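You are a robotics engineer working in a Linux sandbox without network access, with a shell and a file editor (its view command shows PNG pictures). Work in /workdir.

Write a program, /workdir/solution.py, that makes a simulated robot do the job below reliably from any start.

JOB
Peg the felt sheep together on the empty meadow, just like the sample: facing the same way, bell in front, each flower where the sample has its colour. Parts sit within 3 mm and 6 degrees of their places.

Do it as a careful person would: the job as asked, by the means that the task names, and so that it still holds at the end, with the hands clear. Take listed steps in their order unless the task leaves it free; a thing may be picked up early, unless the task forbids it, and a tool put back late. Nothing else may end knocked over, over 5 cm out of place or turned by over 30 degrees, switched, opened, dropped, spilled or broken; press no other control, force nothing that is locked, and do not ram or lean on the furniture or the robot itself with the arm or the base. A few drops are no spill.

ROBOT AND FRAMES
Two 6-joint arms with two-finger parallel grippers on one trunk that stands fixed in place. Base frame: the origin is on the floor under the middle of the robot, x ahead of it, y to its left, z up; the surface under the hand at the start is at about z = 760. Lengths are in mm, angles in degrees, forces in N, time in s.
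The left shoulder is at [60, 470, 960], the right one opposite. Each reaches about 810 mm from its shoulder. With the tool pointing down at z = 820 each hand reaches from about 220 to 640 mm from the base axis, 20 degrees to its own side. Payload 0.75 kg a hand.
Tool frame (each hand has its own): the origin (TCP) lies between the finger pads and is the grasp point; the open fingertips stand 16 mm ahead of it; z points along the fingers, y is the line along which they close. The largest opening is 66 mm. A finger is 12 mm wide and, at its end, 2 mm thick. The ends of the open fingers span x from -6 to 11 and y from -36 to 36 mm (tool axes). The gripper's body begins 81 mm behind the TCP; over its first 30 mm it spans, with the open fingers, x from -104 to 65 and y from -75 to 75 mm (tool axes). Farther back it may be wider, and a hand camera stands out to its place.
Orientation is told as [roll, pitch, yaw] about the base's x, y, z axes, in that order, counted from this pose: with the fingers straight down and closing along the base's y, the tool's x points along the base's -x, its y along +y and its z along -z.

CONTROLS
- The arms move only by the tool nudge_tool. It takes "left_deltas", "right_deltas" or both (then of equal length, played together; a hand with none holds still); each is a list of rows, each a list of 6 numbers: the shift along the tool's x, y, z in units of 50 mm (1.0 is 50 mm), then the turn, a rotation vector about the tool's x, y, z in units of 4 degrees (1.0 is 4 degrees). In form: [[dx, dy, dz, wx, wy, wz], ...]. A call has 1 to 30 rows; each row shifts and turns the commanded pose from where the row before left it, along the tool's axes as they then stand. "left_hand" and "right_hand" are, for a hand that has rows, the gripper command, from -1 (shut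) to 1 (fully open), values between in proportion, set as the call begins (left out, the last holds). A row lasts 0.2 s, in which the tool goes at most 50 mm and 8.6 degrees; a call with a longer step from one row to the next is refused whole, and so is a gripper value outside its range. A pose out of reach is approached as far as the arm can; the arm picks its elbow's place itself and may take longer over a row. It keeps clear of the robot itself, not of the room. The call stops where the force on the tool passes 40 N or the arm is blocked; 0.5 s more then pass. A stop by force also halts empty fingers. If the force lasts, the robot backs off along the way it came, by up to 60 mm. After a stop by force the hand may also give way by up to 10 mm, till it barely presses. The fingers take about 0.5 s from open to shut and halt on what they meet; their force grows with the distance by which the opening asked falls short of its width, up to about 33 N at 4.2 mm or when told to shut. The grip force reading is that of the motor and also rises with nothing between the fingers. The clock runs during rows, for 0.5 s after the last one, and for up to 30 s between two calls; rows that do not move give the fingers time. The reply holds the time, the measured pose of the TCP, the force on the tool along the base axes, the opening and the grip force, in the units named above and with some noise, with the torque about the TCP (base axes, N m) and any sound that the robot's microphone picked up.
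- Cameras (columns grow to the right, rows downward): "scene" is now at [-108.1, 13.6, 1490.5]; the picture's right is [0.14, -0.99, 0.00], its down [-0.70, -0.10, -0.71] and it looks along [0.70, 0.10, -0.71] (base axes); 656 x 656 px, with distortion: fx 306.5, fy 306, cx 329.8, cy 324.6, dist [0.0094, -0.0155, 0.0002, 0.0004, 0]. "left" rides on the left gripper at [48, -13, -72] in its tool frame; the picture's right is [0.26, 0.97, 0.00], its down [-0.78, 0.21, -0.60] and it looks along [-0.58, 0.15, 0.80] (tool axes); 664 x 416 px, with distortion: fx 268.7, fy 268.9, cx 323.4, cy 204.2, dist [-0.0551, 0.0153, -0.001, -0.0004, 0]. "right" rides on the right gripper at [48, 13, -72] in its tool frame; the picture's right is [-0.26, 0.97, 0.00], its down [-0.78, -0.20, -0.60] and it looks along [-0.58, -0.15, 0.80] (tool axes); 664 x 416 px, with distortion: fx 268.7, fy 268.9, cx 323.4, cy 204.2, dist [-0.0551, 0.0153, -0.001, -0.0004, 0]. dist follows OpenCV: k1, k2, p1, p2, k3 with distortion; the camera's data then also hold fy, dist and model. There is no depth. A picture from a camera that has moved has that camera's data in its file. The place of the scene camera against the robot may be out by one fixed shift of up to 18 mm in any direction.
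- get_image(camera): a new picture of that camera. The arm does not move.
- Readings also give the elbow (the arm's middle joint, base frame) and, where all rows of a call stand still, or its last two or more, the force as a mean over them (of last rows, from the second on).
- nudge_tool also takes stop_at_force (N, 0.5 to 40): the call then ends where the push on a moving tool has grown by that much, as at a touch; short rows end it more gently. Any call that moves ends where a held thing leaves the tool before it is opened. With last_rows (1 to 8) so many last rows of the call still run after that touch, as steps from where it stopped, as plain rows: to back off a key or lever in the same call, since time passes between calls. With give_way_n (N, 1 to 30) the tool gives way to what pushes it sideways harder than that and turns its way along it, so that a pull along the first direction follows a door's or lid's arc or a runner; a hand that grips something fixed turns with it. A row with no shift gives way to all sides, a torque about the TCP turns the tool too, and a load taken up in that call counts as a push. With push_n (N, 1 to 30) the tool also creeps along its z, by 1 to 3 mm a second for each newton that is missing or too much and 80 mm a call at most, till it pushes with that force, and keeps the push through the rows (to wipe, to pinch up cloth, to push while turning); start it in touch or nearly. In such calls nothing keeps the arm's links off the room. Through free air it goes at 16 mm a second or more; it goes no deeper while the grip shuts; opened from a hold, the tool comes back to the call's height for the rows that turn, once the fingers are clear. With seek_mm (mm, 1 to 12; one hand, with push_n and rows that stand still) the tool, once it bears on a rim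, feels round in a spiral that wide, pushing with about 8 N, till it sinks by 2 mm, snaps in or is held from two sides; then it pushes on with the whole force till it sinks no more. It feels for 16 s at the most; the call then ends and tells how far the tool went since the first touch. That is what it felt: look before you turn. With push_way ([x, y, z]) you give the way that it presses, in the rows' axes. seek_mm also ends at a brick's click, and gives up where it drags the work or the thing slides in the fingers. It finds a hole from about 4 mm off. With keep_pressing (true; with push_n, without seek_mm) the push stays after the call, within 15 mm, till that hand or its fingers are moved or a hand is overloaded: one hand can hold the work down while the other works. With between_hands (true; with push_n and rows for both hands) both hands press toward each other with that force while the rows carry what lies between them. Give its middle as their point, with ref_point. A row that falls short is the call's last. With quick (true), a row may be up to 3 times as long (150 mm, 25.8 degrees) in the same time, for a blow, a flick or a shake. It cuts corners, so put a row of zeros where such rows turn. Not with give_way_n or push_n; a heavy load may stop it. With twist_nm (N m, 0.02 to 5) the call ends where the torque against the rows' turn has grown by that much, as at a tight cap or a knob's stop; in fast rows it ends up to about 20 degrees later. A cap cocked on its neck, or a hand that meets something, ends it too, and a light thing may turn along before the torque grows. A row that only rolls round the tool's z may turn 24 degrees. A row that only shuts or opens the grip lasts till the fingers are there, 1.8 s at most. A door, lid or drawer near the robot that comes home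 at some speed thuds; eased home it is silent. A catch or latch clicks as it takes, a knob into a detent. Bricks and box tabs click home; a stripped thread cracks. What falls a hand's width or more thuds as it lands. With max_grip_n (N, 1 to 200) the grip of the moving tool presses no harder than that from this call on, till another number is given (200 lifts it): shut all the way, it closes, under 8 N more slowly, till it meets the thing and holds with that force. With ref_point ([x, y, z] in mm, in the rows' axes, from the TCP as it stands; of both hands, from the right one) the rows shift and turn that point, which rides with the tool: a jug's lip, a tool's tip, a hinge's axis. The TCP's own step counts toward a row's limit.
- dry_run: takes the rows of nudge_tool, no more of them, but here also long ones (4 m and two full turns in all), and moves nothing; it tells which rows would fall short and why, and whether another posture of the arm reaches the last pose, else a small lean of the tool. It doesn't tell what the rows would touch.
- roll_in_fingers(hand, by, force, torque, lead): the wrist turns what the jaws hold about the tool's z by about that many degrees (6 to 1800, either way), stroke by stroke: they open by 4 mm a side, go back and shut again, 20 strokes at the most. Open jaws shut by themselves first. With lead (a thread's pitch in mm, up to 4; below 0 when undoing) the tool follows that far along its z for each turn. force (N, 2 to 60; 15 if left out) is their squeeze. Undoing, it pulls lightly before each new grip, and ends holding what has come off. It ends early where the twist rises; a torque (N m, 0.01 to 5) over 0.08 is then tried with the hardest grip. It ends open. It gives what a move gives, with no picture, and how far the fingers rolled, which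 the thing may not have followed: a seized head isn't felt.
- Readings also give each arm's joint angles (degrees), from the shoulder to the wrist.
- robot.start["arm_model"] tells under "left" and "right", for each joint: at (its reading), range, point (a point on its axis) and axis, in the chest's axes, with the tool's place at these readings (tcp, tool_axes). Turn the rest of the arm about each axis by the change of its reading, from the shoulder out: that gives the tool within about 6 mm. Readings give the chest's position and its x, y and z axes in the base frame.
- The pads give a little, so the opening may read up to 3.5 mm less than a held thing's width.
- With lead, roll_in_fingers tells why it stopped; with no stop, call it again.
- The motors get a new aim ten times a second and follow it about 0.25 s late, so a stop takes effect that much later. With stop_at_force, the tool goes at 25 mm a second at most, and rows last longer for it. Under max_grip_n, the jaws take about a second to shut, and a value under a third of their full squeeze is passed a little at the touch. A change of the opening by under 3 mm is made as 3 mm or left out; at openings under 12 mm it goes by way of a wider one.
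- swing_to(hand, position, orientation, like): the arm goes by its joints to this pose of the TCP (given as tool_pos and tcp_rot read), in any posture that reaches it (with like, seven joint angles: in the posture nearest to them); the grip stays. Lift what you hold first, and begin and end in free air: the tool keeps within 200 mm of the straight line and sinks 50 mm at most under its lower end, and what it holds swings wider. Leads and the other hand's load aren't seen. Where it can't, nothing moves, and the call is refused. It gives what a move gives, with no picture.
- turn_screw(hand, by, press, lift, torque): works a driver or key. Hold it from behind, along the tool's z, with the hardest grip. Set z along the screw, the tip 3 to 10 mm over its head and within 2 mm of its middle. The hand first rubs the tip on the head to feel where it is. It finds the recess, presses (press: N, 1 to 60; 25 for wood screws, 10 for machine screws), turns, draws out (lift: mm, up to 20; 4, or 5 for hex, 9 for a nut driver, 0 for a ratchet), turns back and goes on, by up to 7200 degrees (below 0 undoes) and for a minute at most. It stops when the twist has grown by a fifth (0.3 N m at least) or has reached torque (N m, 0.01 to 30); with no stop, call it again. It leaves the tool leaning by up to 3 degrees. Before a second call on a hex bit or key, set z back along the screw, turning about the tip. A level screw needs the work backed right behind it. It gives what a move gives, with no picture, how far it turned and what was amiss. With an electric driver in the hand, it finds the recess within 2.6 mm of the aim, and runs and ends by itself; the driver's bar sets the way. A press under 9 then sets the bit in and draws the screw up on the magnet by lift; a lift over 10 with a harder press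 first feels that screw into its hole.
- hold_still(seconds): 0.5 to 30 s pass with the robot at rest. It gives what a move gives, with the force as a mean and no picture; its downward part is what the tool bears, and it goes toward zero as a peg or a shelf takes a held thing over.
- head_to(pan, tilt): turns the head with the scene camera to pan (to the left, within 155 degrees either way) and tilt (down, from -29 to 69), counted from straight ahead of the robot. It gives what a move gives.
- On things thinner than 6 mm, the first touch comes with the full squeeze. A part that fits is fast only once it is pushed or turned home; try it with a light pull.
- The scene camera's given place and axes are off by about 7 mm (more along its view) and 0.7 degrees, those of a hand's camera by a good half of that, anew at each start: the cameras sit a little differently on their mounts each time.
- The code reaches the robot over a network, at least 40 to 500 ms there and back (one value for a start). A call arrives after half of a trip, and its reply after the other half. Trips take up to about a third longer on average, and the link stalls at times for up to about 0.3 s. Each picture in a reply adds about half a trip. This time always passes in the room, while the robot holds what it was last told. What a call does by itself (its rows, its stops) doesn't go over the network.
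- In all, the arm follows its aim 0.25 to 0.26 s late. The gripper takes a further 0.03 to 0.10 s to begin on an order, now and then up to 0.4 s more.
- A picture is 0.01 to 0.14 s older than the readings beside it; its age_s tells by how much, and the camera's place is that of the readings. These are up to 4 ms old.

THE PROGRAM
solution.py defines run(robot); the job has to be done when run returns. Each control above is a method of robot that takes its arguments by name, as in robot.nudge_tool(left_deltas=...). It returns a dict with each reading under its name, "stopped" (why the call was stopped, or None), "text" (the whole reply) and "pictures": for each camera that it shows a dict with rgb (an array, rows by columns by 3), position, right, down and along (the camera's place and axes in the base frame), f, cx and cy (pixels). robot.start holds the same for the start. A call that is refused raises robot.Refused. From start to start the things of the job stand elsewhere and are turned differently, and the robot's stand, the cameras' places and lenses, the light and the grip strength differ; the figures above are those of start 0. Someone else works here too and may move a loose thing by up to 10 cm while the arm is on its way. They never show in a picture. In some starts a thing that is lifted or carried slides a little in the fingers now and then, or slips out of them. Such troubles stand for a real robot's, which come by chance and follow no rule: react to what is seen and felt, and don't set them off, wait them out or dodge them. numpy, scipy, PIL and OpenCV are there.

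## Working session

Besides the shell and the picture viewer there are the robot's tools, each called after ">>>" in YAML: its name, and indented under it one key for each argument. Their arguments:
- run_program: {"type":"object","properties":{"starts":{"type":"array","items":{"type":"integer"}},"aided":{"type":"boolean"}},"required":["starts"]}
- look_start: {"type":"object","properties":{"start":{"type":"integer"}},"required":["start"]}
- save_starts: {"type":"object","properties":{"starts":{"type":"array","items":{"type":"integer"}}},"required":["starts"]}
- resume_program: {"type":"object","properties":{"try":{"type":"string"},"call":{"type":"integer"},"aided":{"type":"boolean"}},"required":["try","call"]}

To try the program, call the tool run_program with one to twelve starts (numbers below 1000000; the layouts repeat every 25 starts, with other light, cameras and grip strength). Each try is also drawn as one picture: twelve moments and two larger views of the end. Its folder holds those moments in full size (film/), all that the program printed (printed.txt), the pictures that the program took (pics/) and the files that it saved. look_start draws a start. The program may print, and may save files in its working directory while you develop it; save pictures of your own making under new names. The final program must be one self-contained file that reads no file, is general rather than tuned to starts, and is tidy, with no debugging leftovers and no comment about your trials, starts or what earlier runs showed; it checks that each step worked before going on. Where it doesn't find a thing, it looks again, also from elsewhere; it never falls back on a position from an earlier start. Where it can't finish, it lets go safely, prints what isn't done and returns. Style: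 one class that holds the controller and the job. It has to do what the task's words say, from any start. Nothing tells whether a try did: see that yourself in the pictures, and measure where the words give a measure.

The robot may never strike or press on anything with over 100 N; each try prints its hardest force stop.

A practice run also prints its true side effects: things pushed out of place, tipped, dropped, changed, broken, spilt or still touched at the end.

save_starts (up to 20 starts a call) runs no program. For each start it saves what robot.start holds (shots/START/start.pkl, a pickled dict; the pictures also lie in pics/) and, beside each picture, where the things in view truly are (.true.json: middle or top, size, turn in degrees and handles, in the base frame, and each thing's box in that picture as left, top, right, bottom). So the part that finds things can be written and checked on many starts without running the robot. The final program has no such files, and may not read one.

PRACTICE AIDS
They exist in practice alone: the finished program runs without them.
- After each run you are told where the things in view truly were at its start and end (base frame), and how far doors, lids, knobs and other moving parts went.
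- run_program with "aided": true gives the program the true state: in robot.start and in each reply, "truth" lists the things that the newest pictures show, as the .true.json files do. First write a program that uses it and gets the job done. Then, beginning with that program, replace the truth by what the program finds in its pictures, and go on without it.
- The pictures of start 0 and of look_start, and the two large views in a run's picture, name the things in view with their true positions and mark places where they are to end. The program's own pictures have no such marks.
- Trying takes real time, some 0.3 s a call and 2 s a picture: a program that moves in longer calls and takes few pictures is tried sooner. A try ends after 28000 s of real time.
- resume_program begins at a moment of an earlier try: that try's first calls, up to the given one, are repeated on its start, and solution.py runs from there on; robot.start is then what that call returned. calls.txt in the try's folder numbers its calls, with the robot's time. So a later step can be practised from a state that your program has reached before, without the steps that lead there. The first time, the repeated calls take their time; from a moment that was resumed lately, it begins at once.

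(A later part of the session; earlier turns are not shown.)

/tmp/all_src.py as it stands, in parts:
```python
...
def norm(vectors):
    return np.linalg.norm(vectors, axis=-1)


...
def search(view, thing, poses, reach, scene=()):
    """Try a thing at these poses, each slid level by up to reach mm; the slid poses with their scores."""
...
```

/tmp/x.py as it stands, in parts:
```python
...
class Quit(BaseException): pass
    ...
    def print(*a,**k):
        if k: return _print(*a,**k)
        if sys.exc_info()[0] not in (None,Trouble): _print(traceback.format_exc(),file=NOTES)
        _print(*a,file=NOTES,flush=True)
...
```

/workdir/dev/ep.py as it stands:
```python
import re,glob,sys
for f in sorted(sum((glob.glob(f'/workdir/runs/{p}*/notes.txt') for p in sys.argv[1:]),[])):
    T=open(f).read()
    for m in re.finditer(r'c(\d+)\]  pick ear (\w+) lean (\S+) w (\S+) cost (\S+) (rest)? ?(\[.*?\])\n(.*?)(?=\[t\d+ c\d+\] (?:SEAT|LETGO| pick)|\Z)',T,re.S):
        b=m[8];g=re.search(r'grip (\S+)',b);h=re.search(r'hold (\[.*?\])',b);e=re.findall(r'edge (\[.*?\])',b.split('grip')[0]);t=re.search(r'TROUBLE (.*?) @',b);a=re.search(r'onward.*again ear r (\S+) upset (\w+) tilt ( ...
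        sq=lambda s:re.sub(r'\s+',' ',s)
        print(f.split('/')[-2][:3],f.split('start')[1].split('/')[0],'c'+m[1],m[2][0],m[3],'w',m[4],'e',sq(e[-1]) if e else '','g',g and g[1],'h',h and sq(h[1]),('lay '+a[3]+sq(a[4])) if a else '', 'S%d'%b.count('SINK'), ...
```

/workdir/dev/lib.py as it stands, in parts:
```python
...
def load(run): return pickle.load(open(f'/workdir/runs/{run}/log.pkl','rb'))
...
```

```bash
cd /workdir && python3 dev/ep.py 031 | cut -c1-150; cat > dev/op.py <<'EOF'
import sys,glob,pickle,re,numpy as np
for f in sorted(sum((glob.glob(f'/workdir/runs/{p}*/notes.txt') for p in sys.argv[1:]),[])):
    T=open(f).read();L=pickle.load(open(f.replace('notes.txt','log.pkl'),'rb'));out=[]
    for m in re.finditer(r'pick ear (\w+) lean (\d+)/(\d+) w (1[56]\.\d).*\n(?:  +(?:spot|edge|again).*\n)*\[t\d+ c(\d+)\]   grip',T):
        h,c=m[1],int(m[5]);W=[]
        for t,r in L[c-1:]:
            if t=='nudge_tool':
                if r['args'].get(h+'_hand',-1)>-1: break
                W.append((r['t'],r[h+'_gripper_width']))
        if len(W)>3: out.append(f"{m[4]}:{W[0][1]}>{W[2][1]}>{W[-1][1]}({W[-1][0]-W[0][0]:.0f}s)")
    print(f.split('/')[-2],' '.join(out))
EOF
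python3 dev/op.py 027 031
```

```text
031 50 c526 l 40/16 w 15.6 e [-0. -0.2 0.7] g 14.8 h [ 0.6 -0.2 1. -0.8 2.3 1.1] lay 32[ 0.7 -0.5 0.4 -8.1 20.5 -0.4] S0  
031 50 c549 r 15/46 w 15.6 e [1.4 0.5 2.7] g 14.8 h [-1.6 0.2 0.1 -0.3 -1.4 -0.1]  S1  
031 50 c596 l 45/20 w 15.6 e [-0.7 0.8 1. ] g 15.0 h [ 1.1 0.1 0.6 -1. -1.8 -0.5] lay 31[ 0.1 -0.7 0.3 0.3 0.5 -0.9] S0  
031 50 c619 r 30/11 w 15.6 e [0.2 0. 1.5] g 15.0 h [-0.3 -0.1 0.3 1.7 -2.4 0.1]  S1  
031 51 c511 l 55/27 w 15.6 e [-0.5 0.8 0.1] g 14.8 h [ 0.2 -0.1 0.8 -0.8 1.8 -1.6]  S1  
031 51 c550 r 45/18 w 15.6 e [0. 0. 1.5] g 14.8 h [ 0. 0.1 0. 0.7 -1.9 0.7]  S1  
031 51 c589 l 45/47 w 15.6 e [ 1.2 -0.2 1.8] g 14.8 h [-0.2 -0.2 0.4 -1.8 0.4 -1.7]  S1  
031 54 c549 l 50/26 w 15.6 e [-0.1 0.3 -0.2] g 14.9 h [ 0.3 -0. 0.7 -2.4 3.1 -1.4]  S1  
031 54 c588 l 0/31 w 15.6 e [ 0.9 -0.4 1.7] g 14.9 h [-1.2 -0.3 1.1 0.4 -0.3 0.4]  S1  
031 54 c626 l 40/42 w 15.6 e [0. 0.3 1.2] g 14.9 h [ 0.1 -0.3 0.6 0.9 1.4 -2.3]  S1  
031 57 c674 r 35/13 w 15.6 e [ 0.3 -0.1 0.8] g 14.8 h [0.3 0.2 0.9 1.1 2.3 0.2]  S1  
031 57 c713 l 30/2 w 31.3 e [ 0.2 -0.5 1.2] g 30.9 h [-1.5 -0.1 0.2 5.1 -3.4 -2.3] lay 30[ 1.5 -0.8 -0.1 -1. 0.1 0.1] S0  
031 57 c735 l 20/50 w 15.6 e [ 0.3 -1.7 3.1] g 14.8 h [-1.2 0.1 0.5 -1. 0.9 -0.2]  S1  
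031 58 c583 l 55/25 w 15.6 e [12.1 -3.9 27.2] g None h None  S0 left arm was stopped: out  
031 58 c627 l 60/28 w 16.3 e [ 0.4 -0.3 -2. ] g 12.4 h None  S0 fingers missed the ear par 
031 58 c666 l 0/30 w 15.6 e [-0.4 0.1 1.9] g 14.9 h [ 1.6 0. 1.7 -1.5 -2.2 0.3] lay 32[ 1. 0.9 0.5 -0.7 0.9 1.8] S0  
031 58 c686 l 60/36 w 16.3 e [ 0.4 -1. 0.5] g 15.5 h [-0.6 -0.2 0.5 -0. 0.4 -0.8]  S1  
031 58 c723 l 115/45 w 16.3 e  g None h None  S0  MOVED
031 58 c725 l 40/16 w 31.3 e [ 1.6 -1.3 3.9] g 31.1 h [-0.7 0.4 -1.1 0.7 -4.6 0.1] lay 31[ -1.7 -2. 0.6 1.7 -19.7 -0.3] S0  
031 58 c752 l 0/31 w 15.6 e [ 0.6 -0.8 2.4] g 15.0 h [-0.9 -0.3 0.8 0.7 0.6 1.2]  S1  
031 58 c790 l 50/53 w 15.6 e [ 0.8 -0.5 2.6] g 14.9 h [ 0.3 0.2 -0.3 4.1 6.9 1.1]  S1 ear part sits badly in the 
031 58 c903 l 45/53 w 15.6 e [ 0.5 -1.5 3.4] g 14.6 h [-0.4 -0. -0.5 5.6 6.6 -3. ]  S1  
031 59 c551 l 55/27 w 15.6 e [-0.5 -0.3 1.3] g 14.8 h [ 0.6 -0.1 1.2 -0.5 -0.1 -1.2]  S2  
031 59 c605 l 52/51 w 31.3 e [ 1.8 -1.8 7.1] g 28.9 h [-3. 0. -0.7 6.1 -2.8 -0.8] lay 29[ 3.7 -2.5 -0.2 -0.5 -16.5 7.8] S0  
031 59 c630 l 0/29 w 15.6 e [-1.2 0. 0.2] g 14.8 h [-0.7 0. 1.7 -2.2 -4.8 -0.1]  S1  
031 59 c668 l 45/47 w 15.6 e [ 0.7 -0.2 2.4] g 14.8 h [-1.3 -0. -1.2 3.2 4.9 -1.6]  S1  
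031 61 c898 l 60/34 w 15.6 e [ 3.4 -1.3 3. ] g 14.8 h [-0.8 -0.1 0.1 -2.5 1.6 1.6] lay 30[ 1.5 -1.4 -0.6 -2.7 0.6 -5.9] S0  
031 61 c926 r 60/35 w 15.6 e [0.6 1. 0.7] g 14.6 h [-0.6 -0.2 -0.3 -7.8 0.7 7.4]  S0 ear part sits badly in the 
031 61 c991 r 72/2 w 31.3 e [-0.1 -0.4 1.9] g 31.0 h [-1.5 -0.3 -1.3 4.5 -5.2 -1.1] lay 73[-0.6 -0.7 0.5 0.1 -2. -0.6] S0  
031 61 c1014 l 45/28 w 29.0 e [ 0.9 -0.9 1.8] g 28.8 h [-1. -0.7 0.6 -0.9 -2.7 0.8]  S1 ear part is not seen where 
031 61 c1078 r 52/29 w 31.3 e [1.2 1.3 3.1] g 31.2 h [-1.7 0.1 -0.2 7.9 6.4 -5.7] lay 29[ 0.2 -1.7 -0.7 3.4 -1.1 0. ] S0  
031 61 c1103 r 65/42 w 16.3 e [ 0.1 -0.9 0.6] g 14.8 h [-1.2 0.4 0.1 -7.8 0.7 -7.1]  S1 ear part sits badly in the 
031 61 c1184 r 115/30 w 29.0 e [2.4 0.1 4.4] g 29.2 h [-1.4 0.4 -0.5 -0.4 2.9 -3.3] lay 73[ 0.8 0.4 0.6 1.8 -2.9 0.3] S0  
031 61 c1210 l 45/28 w 29.0 e [ 2. -3.6 3.4] g 28.8 h [-0.9 -0. -0.7 -5.1 0.8 1.5] lay 73[ 0.9 2.6 0.3 0.6 -0.8 -0.7] S0  
031 61 c1240 l 50/24 w 29.0 e [ 4.3 -5.3 4.3] g 28.0 h [ 0.2 0. 0.2 7.9 -8. -3.5] lay 82[ 0.5 2. 0.1 -0.2 -0.4 -0.8] S0  
031 61 c1270 l 45/38 w 29.0 e [ 5.3 -5. 4.1] g 0.0 h None  S0 fingers missed the ear par 
031 61 c1319 r 135/38 w 15.6 e  g None h None  S0  MOVED
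031 61 c1321 r 75/9 w 29.0 e [-0.5 -1. 1.8] g 28.8 h [ 1. -0.5 -0.7 6.4 5.6 1.1] lay 72[-0. 0.3 0.1 0.1 0.6 -0.4] S0  
031 62 c564 r 13/24 w 15.6 e [0.7 0. 0.3] g 14.3 h [-0.7 0.3 -0.4 7.8 -1.3 1.2]  S3  
031 62 c624 l 56/41 w 31.3 e [ 0.1 -1. 0.7] g 31.3 h [ 1. -0.1 1.7 1.2 1.6 -1.5] lay 32[ 1.2 1.1 0.5 1.1 -1.1 1.3] S0  
031 62 c648 l 10/41 w 15.6 e [ 0. -0.9 1.7] g 14.9 h [-0.9 -0. 0.7 -0.2 0.6 1.7]  S1  
031 62 c686 r 25/26 w 29.0 e [0.6 1. 2.5] g 28.9 h [-0.7 -0.2 -2.3 3.2 -1.2 4.4]  S1 ear part sits badly in the 
031 62 c778 l 55/59 w 15.6 e [ 0.6 -0.3 2. ] g 14.9 h [ 0.7 0.2 0.5 -3.3 4.4 -1.2]  S1  
031 70 c513 r 20/51 w 16.3 e [-0.1 1. 1. ] g 12.6 h None  S0 fingers missed the ear par 
031 70 c557 l 70/41 w 15.6 e [1.5 0.5 2.2] g 15.0 h [-0.3 -0.2 0.6 -3.1 0.1 0.5] lay 54[-19.1 9.9 -6.8 113.1 -98.3 -88.4] S0  
031 70 c586 r 35/20 w 15.6 e  g None h None  S0  MOVED
031 70 c588 r 35/13 w 15.6 e [ 0.1 -0.2 2.5] g 15.0 h [-0.2 0.1 -0.6 0.7 -1.5 0.1] lay 34[-0.1 1. 1.4 -0.8 24.3 0.2] S0  
031 70 c611 r 20/54 w 16.3 e [ 0.4 0.1 -0.2] g 15.3 h [-0.6 -0. 0.3 1.6 -3.6 0.6]  S2  
031 70 c661 l 130/48 w 15.6 e [0.1 0.4 1.9] g 15.0 h [-0.6 0.2 0.6 -0.4 -1.3 -1.1] lay 31[-12.4 -3.5 -21.1 -7.7 -51.2 10.8] S0  
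031 70 c684 l 55/28 w 15.6 e [-0. -0.4 0.6] g 8.2 h None  S0 fingers missed the ear par 
031 70 c723 l 100/28 w 29.0 e [0.6 0.4 0. ] g 28.6 h [-0.2 -0.6 0.5 4.9 -1.4 -1.7] lay 73[-1.1 2.1 0.1 2.7 -5.2 2. ] S0  
031 70 c747 r 38/44 w 31.3 e [3.3 1. 4.8] g 24.8 h None  S0 fingers missed the ear par 
031 70 c788 r 61/19 w 31.3 e [2.3 0.9 5.4] g 30.9 h [-2.2 -1. -1.7 4.5 -6.2 2.5] lay 30[ -3. 4.8 0.2 -14.2 -11. 1.8] S0  
031 70 c811 r 40/10 w 16.3 e [-0.7 -1. 0.8] g 15.0 h [-1.1 0.1 0.5 3.2 0.9 -2.6]  S1  
031 71 c515 l 20/14 w 15.6 e [-0.1 -0.4 -0.7] g 14.8 h [ 0. -0.3 0.7 -0.3 0.5 1.9]  S1  
031 71 c553 l 55/24 w 16.3 e [-0.2 0.2 0.4] g 15.4 h [ 0.4 -0.1 1.2 -1.7 1.7 -0.7]  S1  
031 71 c587 r 30/30 w 29.0 e [1.1 1.2 3.4] g 28.8 h [ 0. 0.3 -0.4 -1.8 3.1 0.4]  S2  
031 71 c635 l 20/17 w 16.3 e [ 0.5 -1. 1.7] g 15.1 h [ 0.4 -0.2 -0.7 -6.9 0.4 1.6] lay 30[ 1.5 -3.2 -0.1 4.2 0.7 -1.4] S0  
031 71 c657 l 10/39 w 15.6 e [-0.4 0.4 -1.5] g 14.8 h [ 0.1 0. 0.1 -0.8 3.1 0.3]  S1  
031 71 c692 r 35/36 w 29.0 e [-0.2 1.2 1.4] g 28.8 h [ 0. -0.3 -0.8 -3.6 3.2 0.7]  S1  
027_start27 15.6:14.8>14.8>14.8(31s) 15.6:14.8>14.8>14.8(41s) 15.6:14.8>14.8>14.8(52s) 15.6:15.0>15.0>15.0(46s)
027_start30 15.6:14.8>14.8>14.8(136s) 15.6:14.8>14.8>14.8(127s) 15.6:14.8>14.8>14.8(49s) 15.6:14.8>14.8>14.8(55s)
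027_start31 15.6:15.2>15.2>14.8(53s) 16.3:14.8>14.8>14.8(26s) 15.6:13.3>13.3>12.9(53s) 15.6:14.8>14.8>14.8(57s)
027_start34 15.6:14.9>14.9>14.9(133s) 15.6:14.9>14.9>14.9(46s)
027_start36 15.6:15.0>14.7>14.7(30s) 15.6:15.0>15.0>15.0(45s) 15.6:15.0>15.0>15.0(20s) 15.6:14.7>14.7>14.7(83s)
027_start37 15.6:14.5>14.5>14.5(40s) 16.6:16.2>16.2>16.2(33s)
027_start40 16.3:15.5>15.5>15.4(18s) 15.6:14.9>14.9>14.9(86s) 16.3:14.6>14.6>14.6(82s)
027_start43 
027_start44 15.6:14.7>14.7>14.7(24s) 15.6:15.0>15.0>14.7(106s) 16.3:15.4>15.4>15.4(72s) 15.6:15.0>15.0>15.0(62s) 15.6:15.0>15.0>15.0(53s)
027_start45 15.6:15.0>15.0>15.0(16s) 15.6:15.0>15.0>15.0(18s) 15.6:15.0>15.0>15.0(25s) 15.6:14.6>14.6>14.3(90s)
027_start46 15.6:15.0>15.0>15.0(51s) 16.3:14.8>14.8>14.8(23s)
027_start48 15.6:14.9>14.9>14.9(53s) 15.6:15.2>15.2>14.9(55s) 15.6:14.9>14.9>14.9(64s)
031_start50 15.6:14.8>14.3>14.3(29s) 15.6:14.8>14.2>14.2(61s) 15.6:15.0>14.3>14.3(19s) 15.6:15.0>14.2>14.2(45s)
031_start51 15.6:14.8>14.4>14.4(54s) 15.6:14.8>14.4>14.4(53s) 15.6:14.8>14.4>14.4(60s)
031_start53 
031_start54 15.6:14.9>14.3>14.3(66s) 15.6:14.9>14.3>14.3(58s) 15.6:14.9>14.3>13.6(81s)
031_start57 15.6:14.8>14.3>14.3(71s) 15.6:14.8>14.3>14.3(58s)
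031_start58 15.6:14.9>14.3>14.3(18s) 16.3:15.5>15.0>14.6(55s) 15.6:15.0>14.3>14.3(50s) 15.6:14.9>14.4>11.9(131s) 15.6:14.6>14.2>14.0(53s)
031_start59 15.6:14.8>14.2>14.2(99s) 15.6:14.8>14.4>14.4(54s) 15.6:14.8>14.2>14.1(65s)
031_start61 15.6:14.8>14.4>14.2(28s) 15.6:14.6>14.0>11.6(93s) 16.3:14.8>14.2>0.0(109s)
031_start62 15.6:14.3>13.8>13.2(113s) 15.6:14.9>14.3>14.3(52s) 15.6:14.9>14.6>14.3(44s)
031_start68 
031_start70 15.6:15.0>14.3>14.3(19s) 15.6:15.0>13.9>13.9(16s) 16.3:15.3>15.0>14.6(72s) 15.6:15.0>13.9>13.9(28s) 16.3:15.0>14.6>14.6(68s)
031_start71 15.6:14.8>14.3>14.3(62s) 16.3:15.4>14.8>14.8(56s) 16.3:15.1>14.6>14.6(29s) 15.6:14.8>14.3>14.3(47s)
```

```bash
cd /workdir && cat > dev/pv.py <<'EOF'
import sys,glob,re,numpy as np
for p in sys.argv[1:]:
  for kind in ('ear','tuft'):
    R=[];ok=[]
    for f in sorted(glob.glob(f'/workdir/runs/{p}*/notes.txt')):
        T=open(f).read()
        for blk in T.split('] SEAT ')[1:]:
            if not blk.startswith(kind) or re.search(r' w (29|31)',blk): continue
            for m in re.finditer(r'PRESS \w+.*\n.*meas.* hand \[([^\]]*)\]',blk):
                R.append(np.array(m[1].split(),float))
            ok+=[s=='True' for s in re.findall(r'SINK.*(True|False)',blk)]
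    R=np.array(R);a=np.linalg.norm(R[:,3:],axis=1)
    print(p,kind,len(R),'rot pct',np.percentile(a,[50,75,90,97]).round(1),'shift',np.percentile(np.linalg.norm(R[:,:3],axis=1),[50,75,90,97]).round(1),'sink',sum(ok),len(ok))
EOF
python3 dev/pv.py 026 027 031; grep -A45 "c790\] SEAT" runs/031_start58/notes.txt | grep -v "^   edge\|spot r" | cut -c1-175 | head -30
```

```text
026 ear 16 rot pct [ 4.5  6.5  9.3 10.5] shift [1.  1.2 1.6 1.9] sink 6 10
026 tuft 38 rot pct [ 0.9  2.7  4.1 17.9] shift [0.6 0.8 1.2 1.4] sink 14 21
027 ear 46 rot pct [ 6.   8.1 19.  21.8] shift [0.8 1.2 1.5 1.9] sink 21 31
027 tuft 45 rot pct [ 1.4  3.1  9.  16.3] shift [0.7 1.4 2.1 7.3] sink 17 31
031 ear 50 rot pct [ 2.6  4.   7.7 12.2] shift [0.6 0.9 1.2 1.4] sink 25 31
031 tuft 66 rot pct [ 1.2  2.5  4.5 17.7] shift [0.5 0.8 1.  1.7] sink 26 39
[t1942 c790] SEAT ear 13 try 4
[t1942 c790]  pick ear left lean 50/53 w 15.6 cost 5.8  [459. 104. 764.]
[t1966 c803]   grip 14.9 8.2 F [-2.3, 0.8, 3.0] q [  22.   57.   68.   61.   74. -125.]
[t1968 c804]   grip 14.4 18.5 F [-2.0, 1.2, 1.7] q [  22.   57.   68.   61.   74. -125.]
  hold [ 0.3  0.2 -0.3  4.1  6.9  1.1] 14.4
  onward 2.5 False
[t2001 c816]   meas w 0.78 m 0.81 n 76 seat [ 1.6  1.   1.8 -0.3 -0.1  0.3] hand [ 1.6 -0.2  0.6  5.7 -1.1 -6.4] rel [-4.4  0.1  6.1 -0.8  9.4 -0.2]
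[t2011 c821]   meas w 0.75 m 0.72 n 99 seat [ 0.3  0.6  0.1 -0.  -0.3 -0.2] hand [ 0.5 -0.1  0.2 -0.8  1.8 -2.5] rel [-0.6  0.4  5.   1.8  2.5  2.7] apart 54
   PRESS ear [1. 5.] [ 0.5 -0.9 -2.6] F [1.9, -2.2, 0.7] sag [ 0.4 -2.7 -0.7 -2.  -0.   1.2]
[t2019 c826]   meas w 0.74 m 0.73 n 88 seat [ 0.2 -0.7 -0.   0.  -0.2  0.9] hand [ -0.4   0.6   0.3   3.4 -24.1  -0.8] rel [ -0.3  -5.7   3.2 -24.1   3.   -3. ]
   SINK [1. 5. 9.] [ 3.8 -4.2  3.3] False
[t2038 c833]   meas w 0.80 m 0.76 n 113 seat [-0.7 -1.1  0.6  0.2 -0.2  0. ] hand [ 0.3 -0.4 -1.2  1.9 -2.  -2.2] rel [ 0.4  0.6  7.3 -6.2  3.5 -1.6] apart 67
TROUBLE the ear part sits badly in the fingers @ advance put_down insert tool seating
the ear part sits badly in the fingers; looking again
[t2038 c833] LETGO {'left': (13.8, True), 'right': (65.9, False)}
  hold [-0.1  0.   0.  -0.3 -0.4 -0.8] 13.8
  detours 424 best 8.5 in 18s
[t2076 c841]   meas w 0.84 m 0.82 n 134 seat [-1.3 -2.   1.  -0.4 -0.6  1.2] hand [-0.4  0.7  2.4  1.3  2.5  1.9] rel [ 0.2  0.2  7.2  2.8  0.3 -3.8]
[t2089 c847]   meas w 0.90 m 0.81 n 185 seat [ 0.2  0.6  0.4  0.1  0.2 -0.3] hand [ 0.2 -0.1 -0.4 -0.5 -0.  -0.5] rel [ 0.9 -2.3  6.8  0.2 -0.4  0.5] apart 74
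   PRESS ear [1. 5.] [-0.4 -0.4 -6.5] F [2.0, -0.1, -0.7] sag [ 0.1 -2.7 -0.6 -0.7 -0.2  0.3]
[t2094 c851]   meas w 0.92 m 0.70 n 121 seat [-0.3  0.3  0.8  0.5  0.3  0.2] hand [ 0.  -0.1 -0.7  0.5 -2.8  0.3] rel [-0.1 -0.8 -6.3 -2.5 -0.2  0.4]
   PRESS ear [1.2 8.7] [ 0.1 -1.6 -8.7] F [2.1, -1.4, 0.7] sag [ 0.1 -2.7 -0.6 -0.7 -0.2  0.3]
[t2097 c854]   meas w 0.91 m 0.54 n 97 seat [-1.1  1.5  0.2  0.1  0.1  0.3] hand [ 0.2  0.8 -1.1 10.7 -4.1 -5.2] rel [ 0.1 -2.  -8.1 -4.3 10.3 -4. ]
   SINK [1.  5.  8.7] [-0.9 -1.7 -8.1] True
[t2105 c860]   meas w 0.90 m 0.63 n 145 seat [-0.3  1.9  0.6 -0.1 -0.2 -0.4] rel [-0.4 -2.1 -0.7 -1.1 -1.6 -9.5]
  DONE ear [1.5 9.7] m 0.63
[t2245 c898]  INSPECT ear 0.41 False [451. 105. 766.]
  again ear r 0.58 upset False tilt 9 [ 1.6 -0.3  1.   0.8 -0.9 -3.4] true [([463.0, 112.0, 773.0], -44.0, 2), ([613.0, -57.0, 895.0], -134.0, 8)]
[t2286 c903] STOCK #############.. [] missing []
  sway 1.4 [ 0.2 -0.6 -0.1 -0.5  0.4 -1.5] true [([580.0, -59.0, 846.0], -135.0, 0)] [([576.0, -43.0, 770.0], -134.0, 0)]
```

```bash
cd /workdir && awk '/SEAT tuft 14/{f=1} f' runs/031_start62/notes.txt | grep -v "^   edge\|spot r\|sway\|LETGO\|looking again\|grip.* 2[0-9]\.[0-9] F\|STOCK" | sed 's/_run_module_as_main _run_code <module>//; s/np.float64//g' | cut -c1-165 | head -60
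```

```text
[t2168 c814] SEAT tuft 14 try 1
  detours 240 best 5.8 in 17s
[t2168 c814]  pick tuft left lean 50/49 w 19.4 cost 9.2 rest [637.  27. 760.]
[t2207 c825]   grip 18.9 4.7 F [1.2, -1.8, 1.4] q [ 38.  63.  52. -28.  15.  33.]
[t2209 c826]   grip 18.1 17.5 F [-0.4, 0.6, 1.1] q [ 38.  63.  52. -27.  15.  32.]
  hold [ 0.6 -0.   0.1 -1.1  3.1  1.5] 18.1
  onward 7.6 (array([ 384.,  -24.,  764.,    0.,   -0., -134.]), True)
[t2229 c834]   meas w 0.95 m 0.72 n 130 seat [ 2.4  1.3  3.6 -0.1  0.7 -1.5] hand [ 0.  -0.1 -0.1 -0.   1.4  0.3] rel [-1.7 -4.6  3.6  0.4  3.2 61.7]
[t2247 c841]   meas w 0.93 m 0.79 n 172 seat [ 0.4  0.1 -0.1 -0.  -0.1  0.1] hand [ 0.2  0.1  0.6 -0.1  0.5 -0.4] rel [-0.8 -0.5  4.1 -0.3  1.1 60.3] apart 90
   PRESS tuft [1. 5.] [-0.6  1.1 -8.9] F [0.0, -0.1, -1.2] sag [-0.3 -1.5  0.2  0.3 -0.2 -0. ]
[t2253 c845]   meas w 0.88 m 0.78 n 84 seat [ 0.4  0.2 -0.6 -0.1 -0.1 -0.1] hand [ 0.7 -0.   0.6 -0.2 -1.4  0.2] rel [ 0.4 -1.  -9.3 -2.8 -0.2 62.6]
   SINK [ 1.  5. 10.] [-1.1  0.5 -9.3] True
[t2263 c851]   meas w 0.92 m 0.97 n 96 seat [-0.7  0.2  0.3 -0.3  0.1 -0.3] rel [ 0.4 -0.4 -0.2 -0.1  0.  60.1]
  DONE tuft [0.4 0.1] m 0.97
[t2263 c851] SEAT tuft 14 try 2
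[t2263 c851]  pick tuft right lean 25/25 w 19.4 cost 2.4  [386. -23. 764.]
[t2297 c862]   grip 18.6 4.3 F [0.3, 0.0, -0.4] q [ 62.  48.  69. -27.  61.  94.]
[t2299 c863]   grip 18.1 18.6 F [0.8, 0.4, -0.1] q [ 62.  48.  69. -27.  61.  94.]
  hold [-0.5 -0.1 -0.4  0.7 -1.9 -0.3] 18.1
  onward 2.5 False
[t2325 c872]   meas w 0.75 m 0.87 n 106 seat [-2.6  1.1  2.3  0.3 -0.8  0.3] hand [ 1.1  0.3 -1.6  0.1 -1.1 -0.1] rel [ -0.5   1.5   6.6   0.1   0.1 119.9]
[t2336 c877]   meas w 0.78 m 0.87 n 126 seat [ 0.   0.1 -0.1 -0.2  0.2  0.2] hand [ 0.7  0.1 -1.7  0.1 -1.5 -0.1] rel [  0.1  -0.6   8.6   2.    1.1 119.6] apart 67
   PRESS tuft [1. 5.] [ 0.5  0.7 -8.1] F [1.0, -0.6, -0.1] sag [-0.2 -1.3 -1.   0.   0.   0.2]
[t2343 c881]   meas w 0.77 m 0.73 n 71 seat [ 1.1  0.4 -0.7 -0.2  0.7 -0.6] hand [  0.1   0.    0.7   0.  -17.8   0.1] rel [ -5.8  -0.8  -6.9  20.6  11.8 118.8]
   SINK [ 1.   5.  11.9] [ 3.8  4.5 -6.9] False
TROUBLE the tuft part sits badly in the fingers @ advance put_down insert tool seating
  hold [ 0.  -0.  -0.1  0.1 16.5  0.1] 17.8
  detours 240 best 5.6 in 13s
[t2393 c892]   meas w 0.98 m 0.73 n 99 seat [-3.3 -0.2  2.9  0.2  0.2  1.1] hand [-0.4  0.   0.   0.1  2.9 -0.1] rel [-3.2  1.7  6.3 -2.6 -0.1 59.1]
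[t2412 c899]   meas w 0.98 m 0.75 n 122 seat [ 0.1  0.1 -0.2  0.   0.  -0. ] hand [ 0.1  0.   0.  -0.  -0.5 -0.3] rel [ 0.8 -0.2  6.8  0.4 -0.2 60.1] apart 61
   PRESS tuft [1. 5.] [-1.  -0.4 -7.2] F [-0.1, -1.0, -0.3] sag [-0.1 -1.2 -1.1 -0.1  0.6  0.1]
[t2419 c903]   meas w 0.97 m 0.69 n 76 seat [-0.9 -0.6  0.1 -0.  -0.1  0.1] hand [ 0.2  0.  -0.   0.4 -1.4 -0.1] rel [-0.1  0.1 -7.5  1.5 -1.1 60.3]
   PRESS tuft [ 1.2 10. ] [ 0.9  0.4 -8.9] F [0.4, 0.3, -1.1] sag [-0.1 -1.2 -1.1 -0.1  0.6  0.1]
[t2423 c906]   meas w 1.00 m 0.71 n 75 seat [ 0.4  0.8  0.1  0.  -0.1 -0. ] hand [ 0.2  0.1  0.1  0.3 -1.6 -0.1] rel [-0.2  0.7 -9.1  1.9 -1.1 60.4]
   SINK [ 1.  5. 10.] [ 0.6 -0.3 -9.1] True
[t2433 c912]   meas w 1.00 m 0.95 n 79 seat [-0.2  0.3  0.3  0.1  0.3 -0.1] rel [ 0.1 -0.2 -0.  -0.2 -0.1 60.1]
  DONE tuft [0.1 0.2] m 0.95
[t2506 c935] SEAT tuft 14 try 3
[t2506 c935]  pick tuft right lean 25/25 w 19.4 cost 2.2  [385. -22. 764.]
[t2530 c943]   grip 18.9 5.5 F [0.3, 0.0, -0.1] q [ 57.  39.  88. -19.  33.  43.]
[t2532 c944]   grip 18.1 19.2 F [0.0, -0.1, 0.0] q [ 57.  39.  88. -19.  33.  43.]
  hold [ 0.4 -0.1 -0.1 -0.4  0.9 -0. ] 18.1
  onward 1.7 False
[t2557 c953]   meas w 0.78 m 0.90 n 100 seat [ 0.5  1.9  1.1 -0.1  0.2  0.3] hand [ 1.7  0.2 -2.7  0.2 -2.9  0.1] rel [ 3.5  1.4 10.4  1.9  2.2 74.8]
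[t2573 c959]   meas w 0.78 m 0.88 n 118 seat [-0.1 -0.2  0.1 -0.1 -0.2 -0.3] hand [ 0.3 -0.   0.3  0.3 -1.5  0. ] rel [-0.1 -0.9  6.5  0.8  1.2 75.3] apart 63
   PRESS tuft [1. 5.] [ 0.2  0.4 -8.5] F [4.9, 3.8, 1.1] sag [-0.1 -1.1 -1.5 -0.2  0.5  0.6]
[t2580 c963]   meas w 0.76 m 0.86 n 69 seat [ 0.4  0.4 -0.4  0.2 -0.1  0.5] hand [ -0.3  -0.    0.6   0.  -17.2   0.1] rel [-6.2 -0.1 -7.6 11.5 14.9 74.1]
   SINK [ 1.  5. 13.] [ 4.5  4.4 -7.5] False
TROUBLE the tuft part sits badly in the fingers @ advance put_down insert tool seating
  hold [ 0.2  0.  -0.1 -0.1 16.8  0. ] 18.1
  detours 240 best 5.5 in 14s
[t2632 c974]   meas w 0.97 m 0.85 n 98 seat [-1.  -0.8  2.8  0.2  0.2  0. ] hand [ 0.1  0.  -0.9 -0.2  1.9 -0.2] rel [-4.4  0.7 11.4 -1.4 -0.1 14.9]
[t2651 c980]   meas w 0.99 m 0.83 n 120 seat [ 0.3  0.2  0.1  0.1  0.1 -0.1] hand [-0.   0.  -0.1  0.   0.6  0. ] rel [-1.3 -0.4  7.1 -0.2  0.2 15. ] apart 68
   PRESS tuft [1. 5.] [ 0.8  2.1 -3.5] F [1.6, 1.1, -0.5] sag [-0.3 -1.  -1.5 -0.1  0.5  0. ]
[t2658 c984]   meas w 0.97 m 0.69 n 89 seat [ 1.2  1.6  0.  -0.1 -0.2  0. ] hand [0.3 0.1 0.1 0.3 1.3 0.2] rel [ 0.2 -1.2 -3.8 -1.5 -0.9 15.1]
   PRESS tuft [1.2 9. ] [ 0.3  0.8 -8.6] F [-1.0, 0.0, -0.4] sag [-0.3 -1.  -1.5 -0.1  0.5  0. ]
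[t2663 c987]   meas w 0.99 m 0.67 n 78 seat [1.1 0.8 0.1 0.1 0.  0. ] hand [ 0.1  0.1  0.1 -0.   0.   0.3] rel [ 0.2 -0.1 -8.6  0.1 -0.1 15.4]
   SINK [ 1.  5. 10.] [-0.2 -0.  -8.6] True
[t2673 c993]   meas w 1.00 m 0.98 n 78 seat [-0.2 -0.1  0.2  0.1  0.3 -0.1] rel [-0.2 -0.1 -0.6 -0.1  0.1 15.2]
  DONE tuft [0.6 0.1] m 0.98
```

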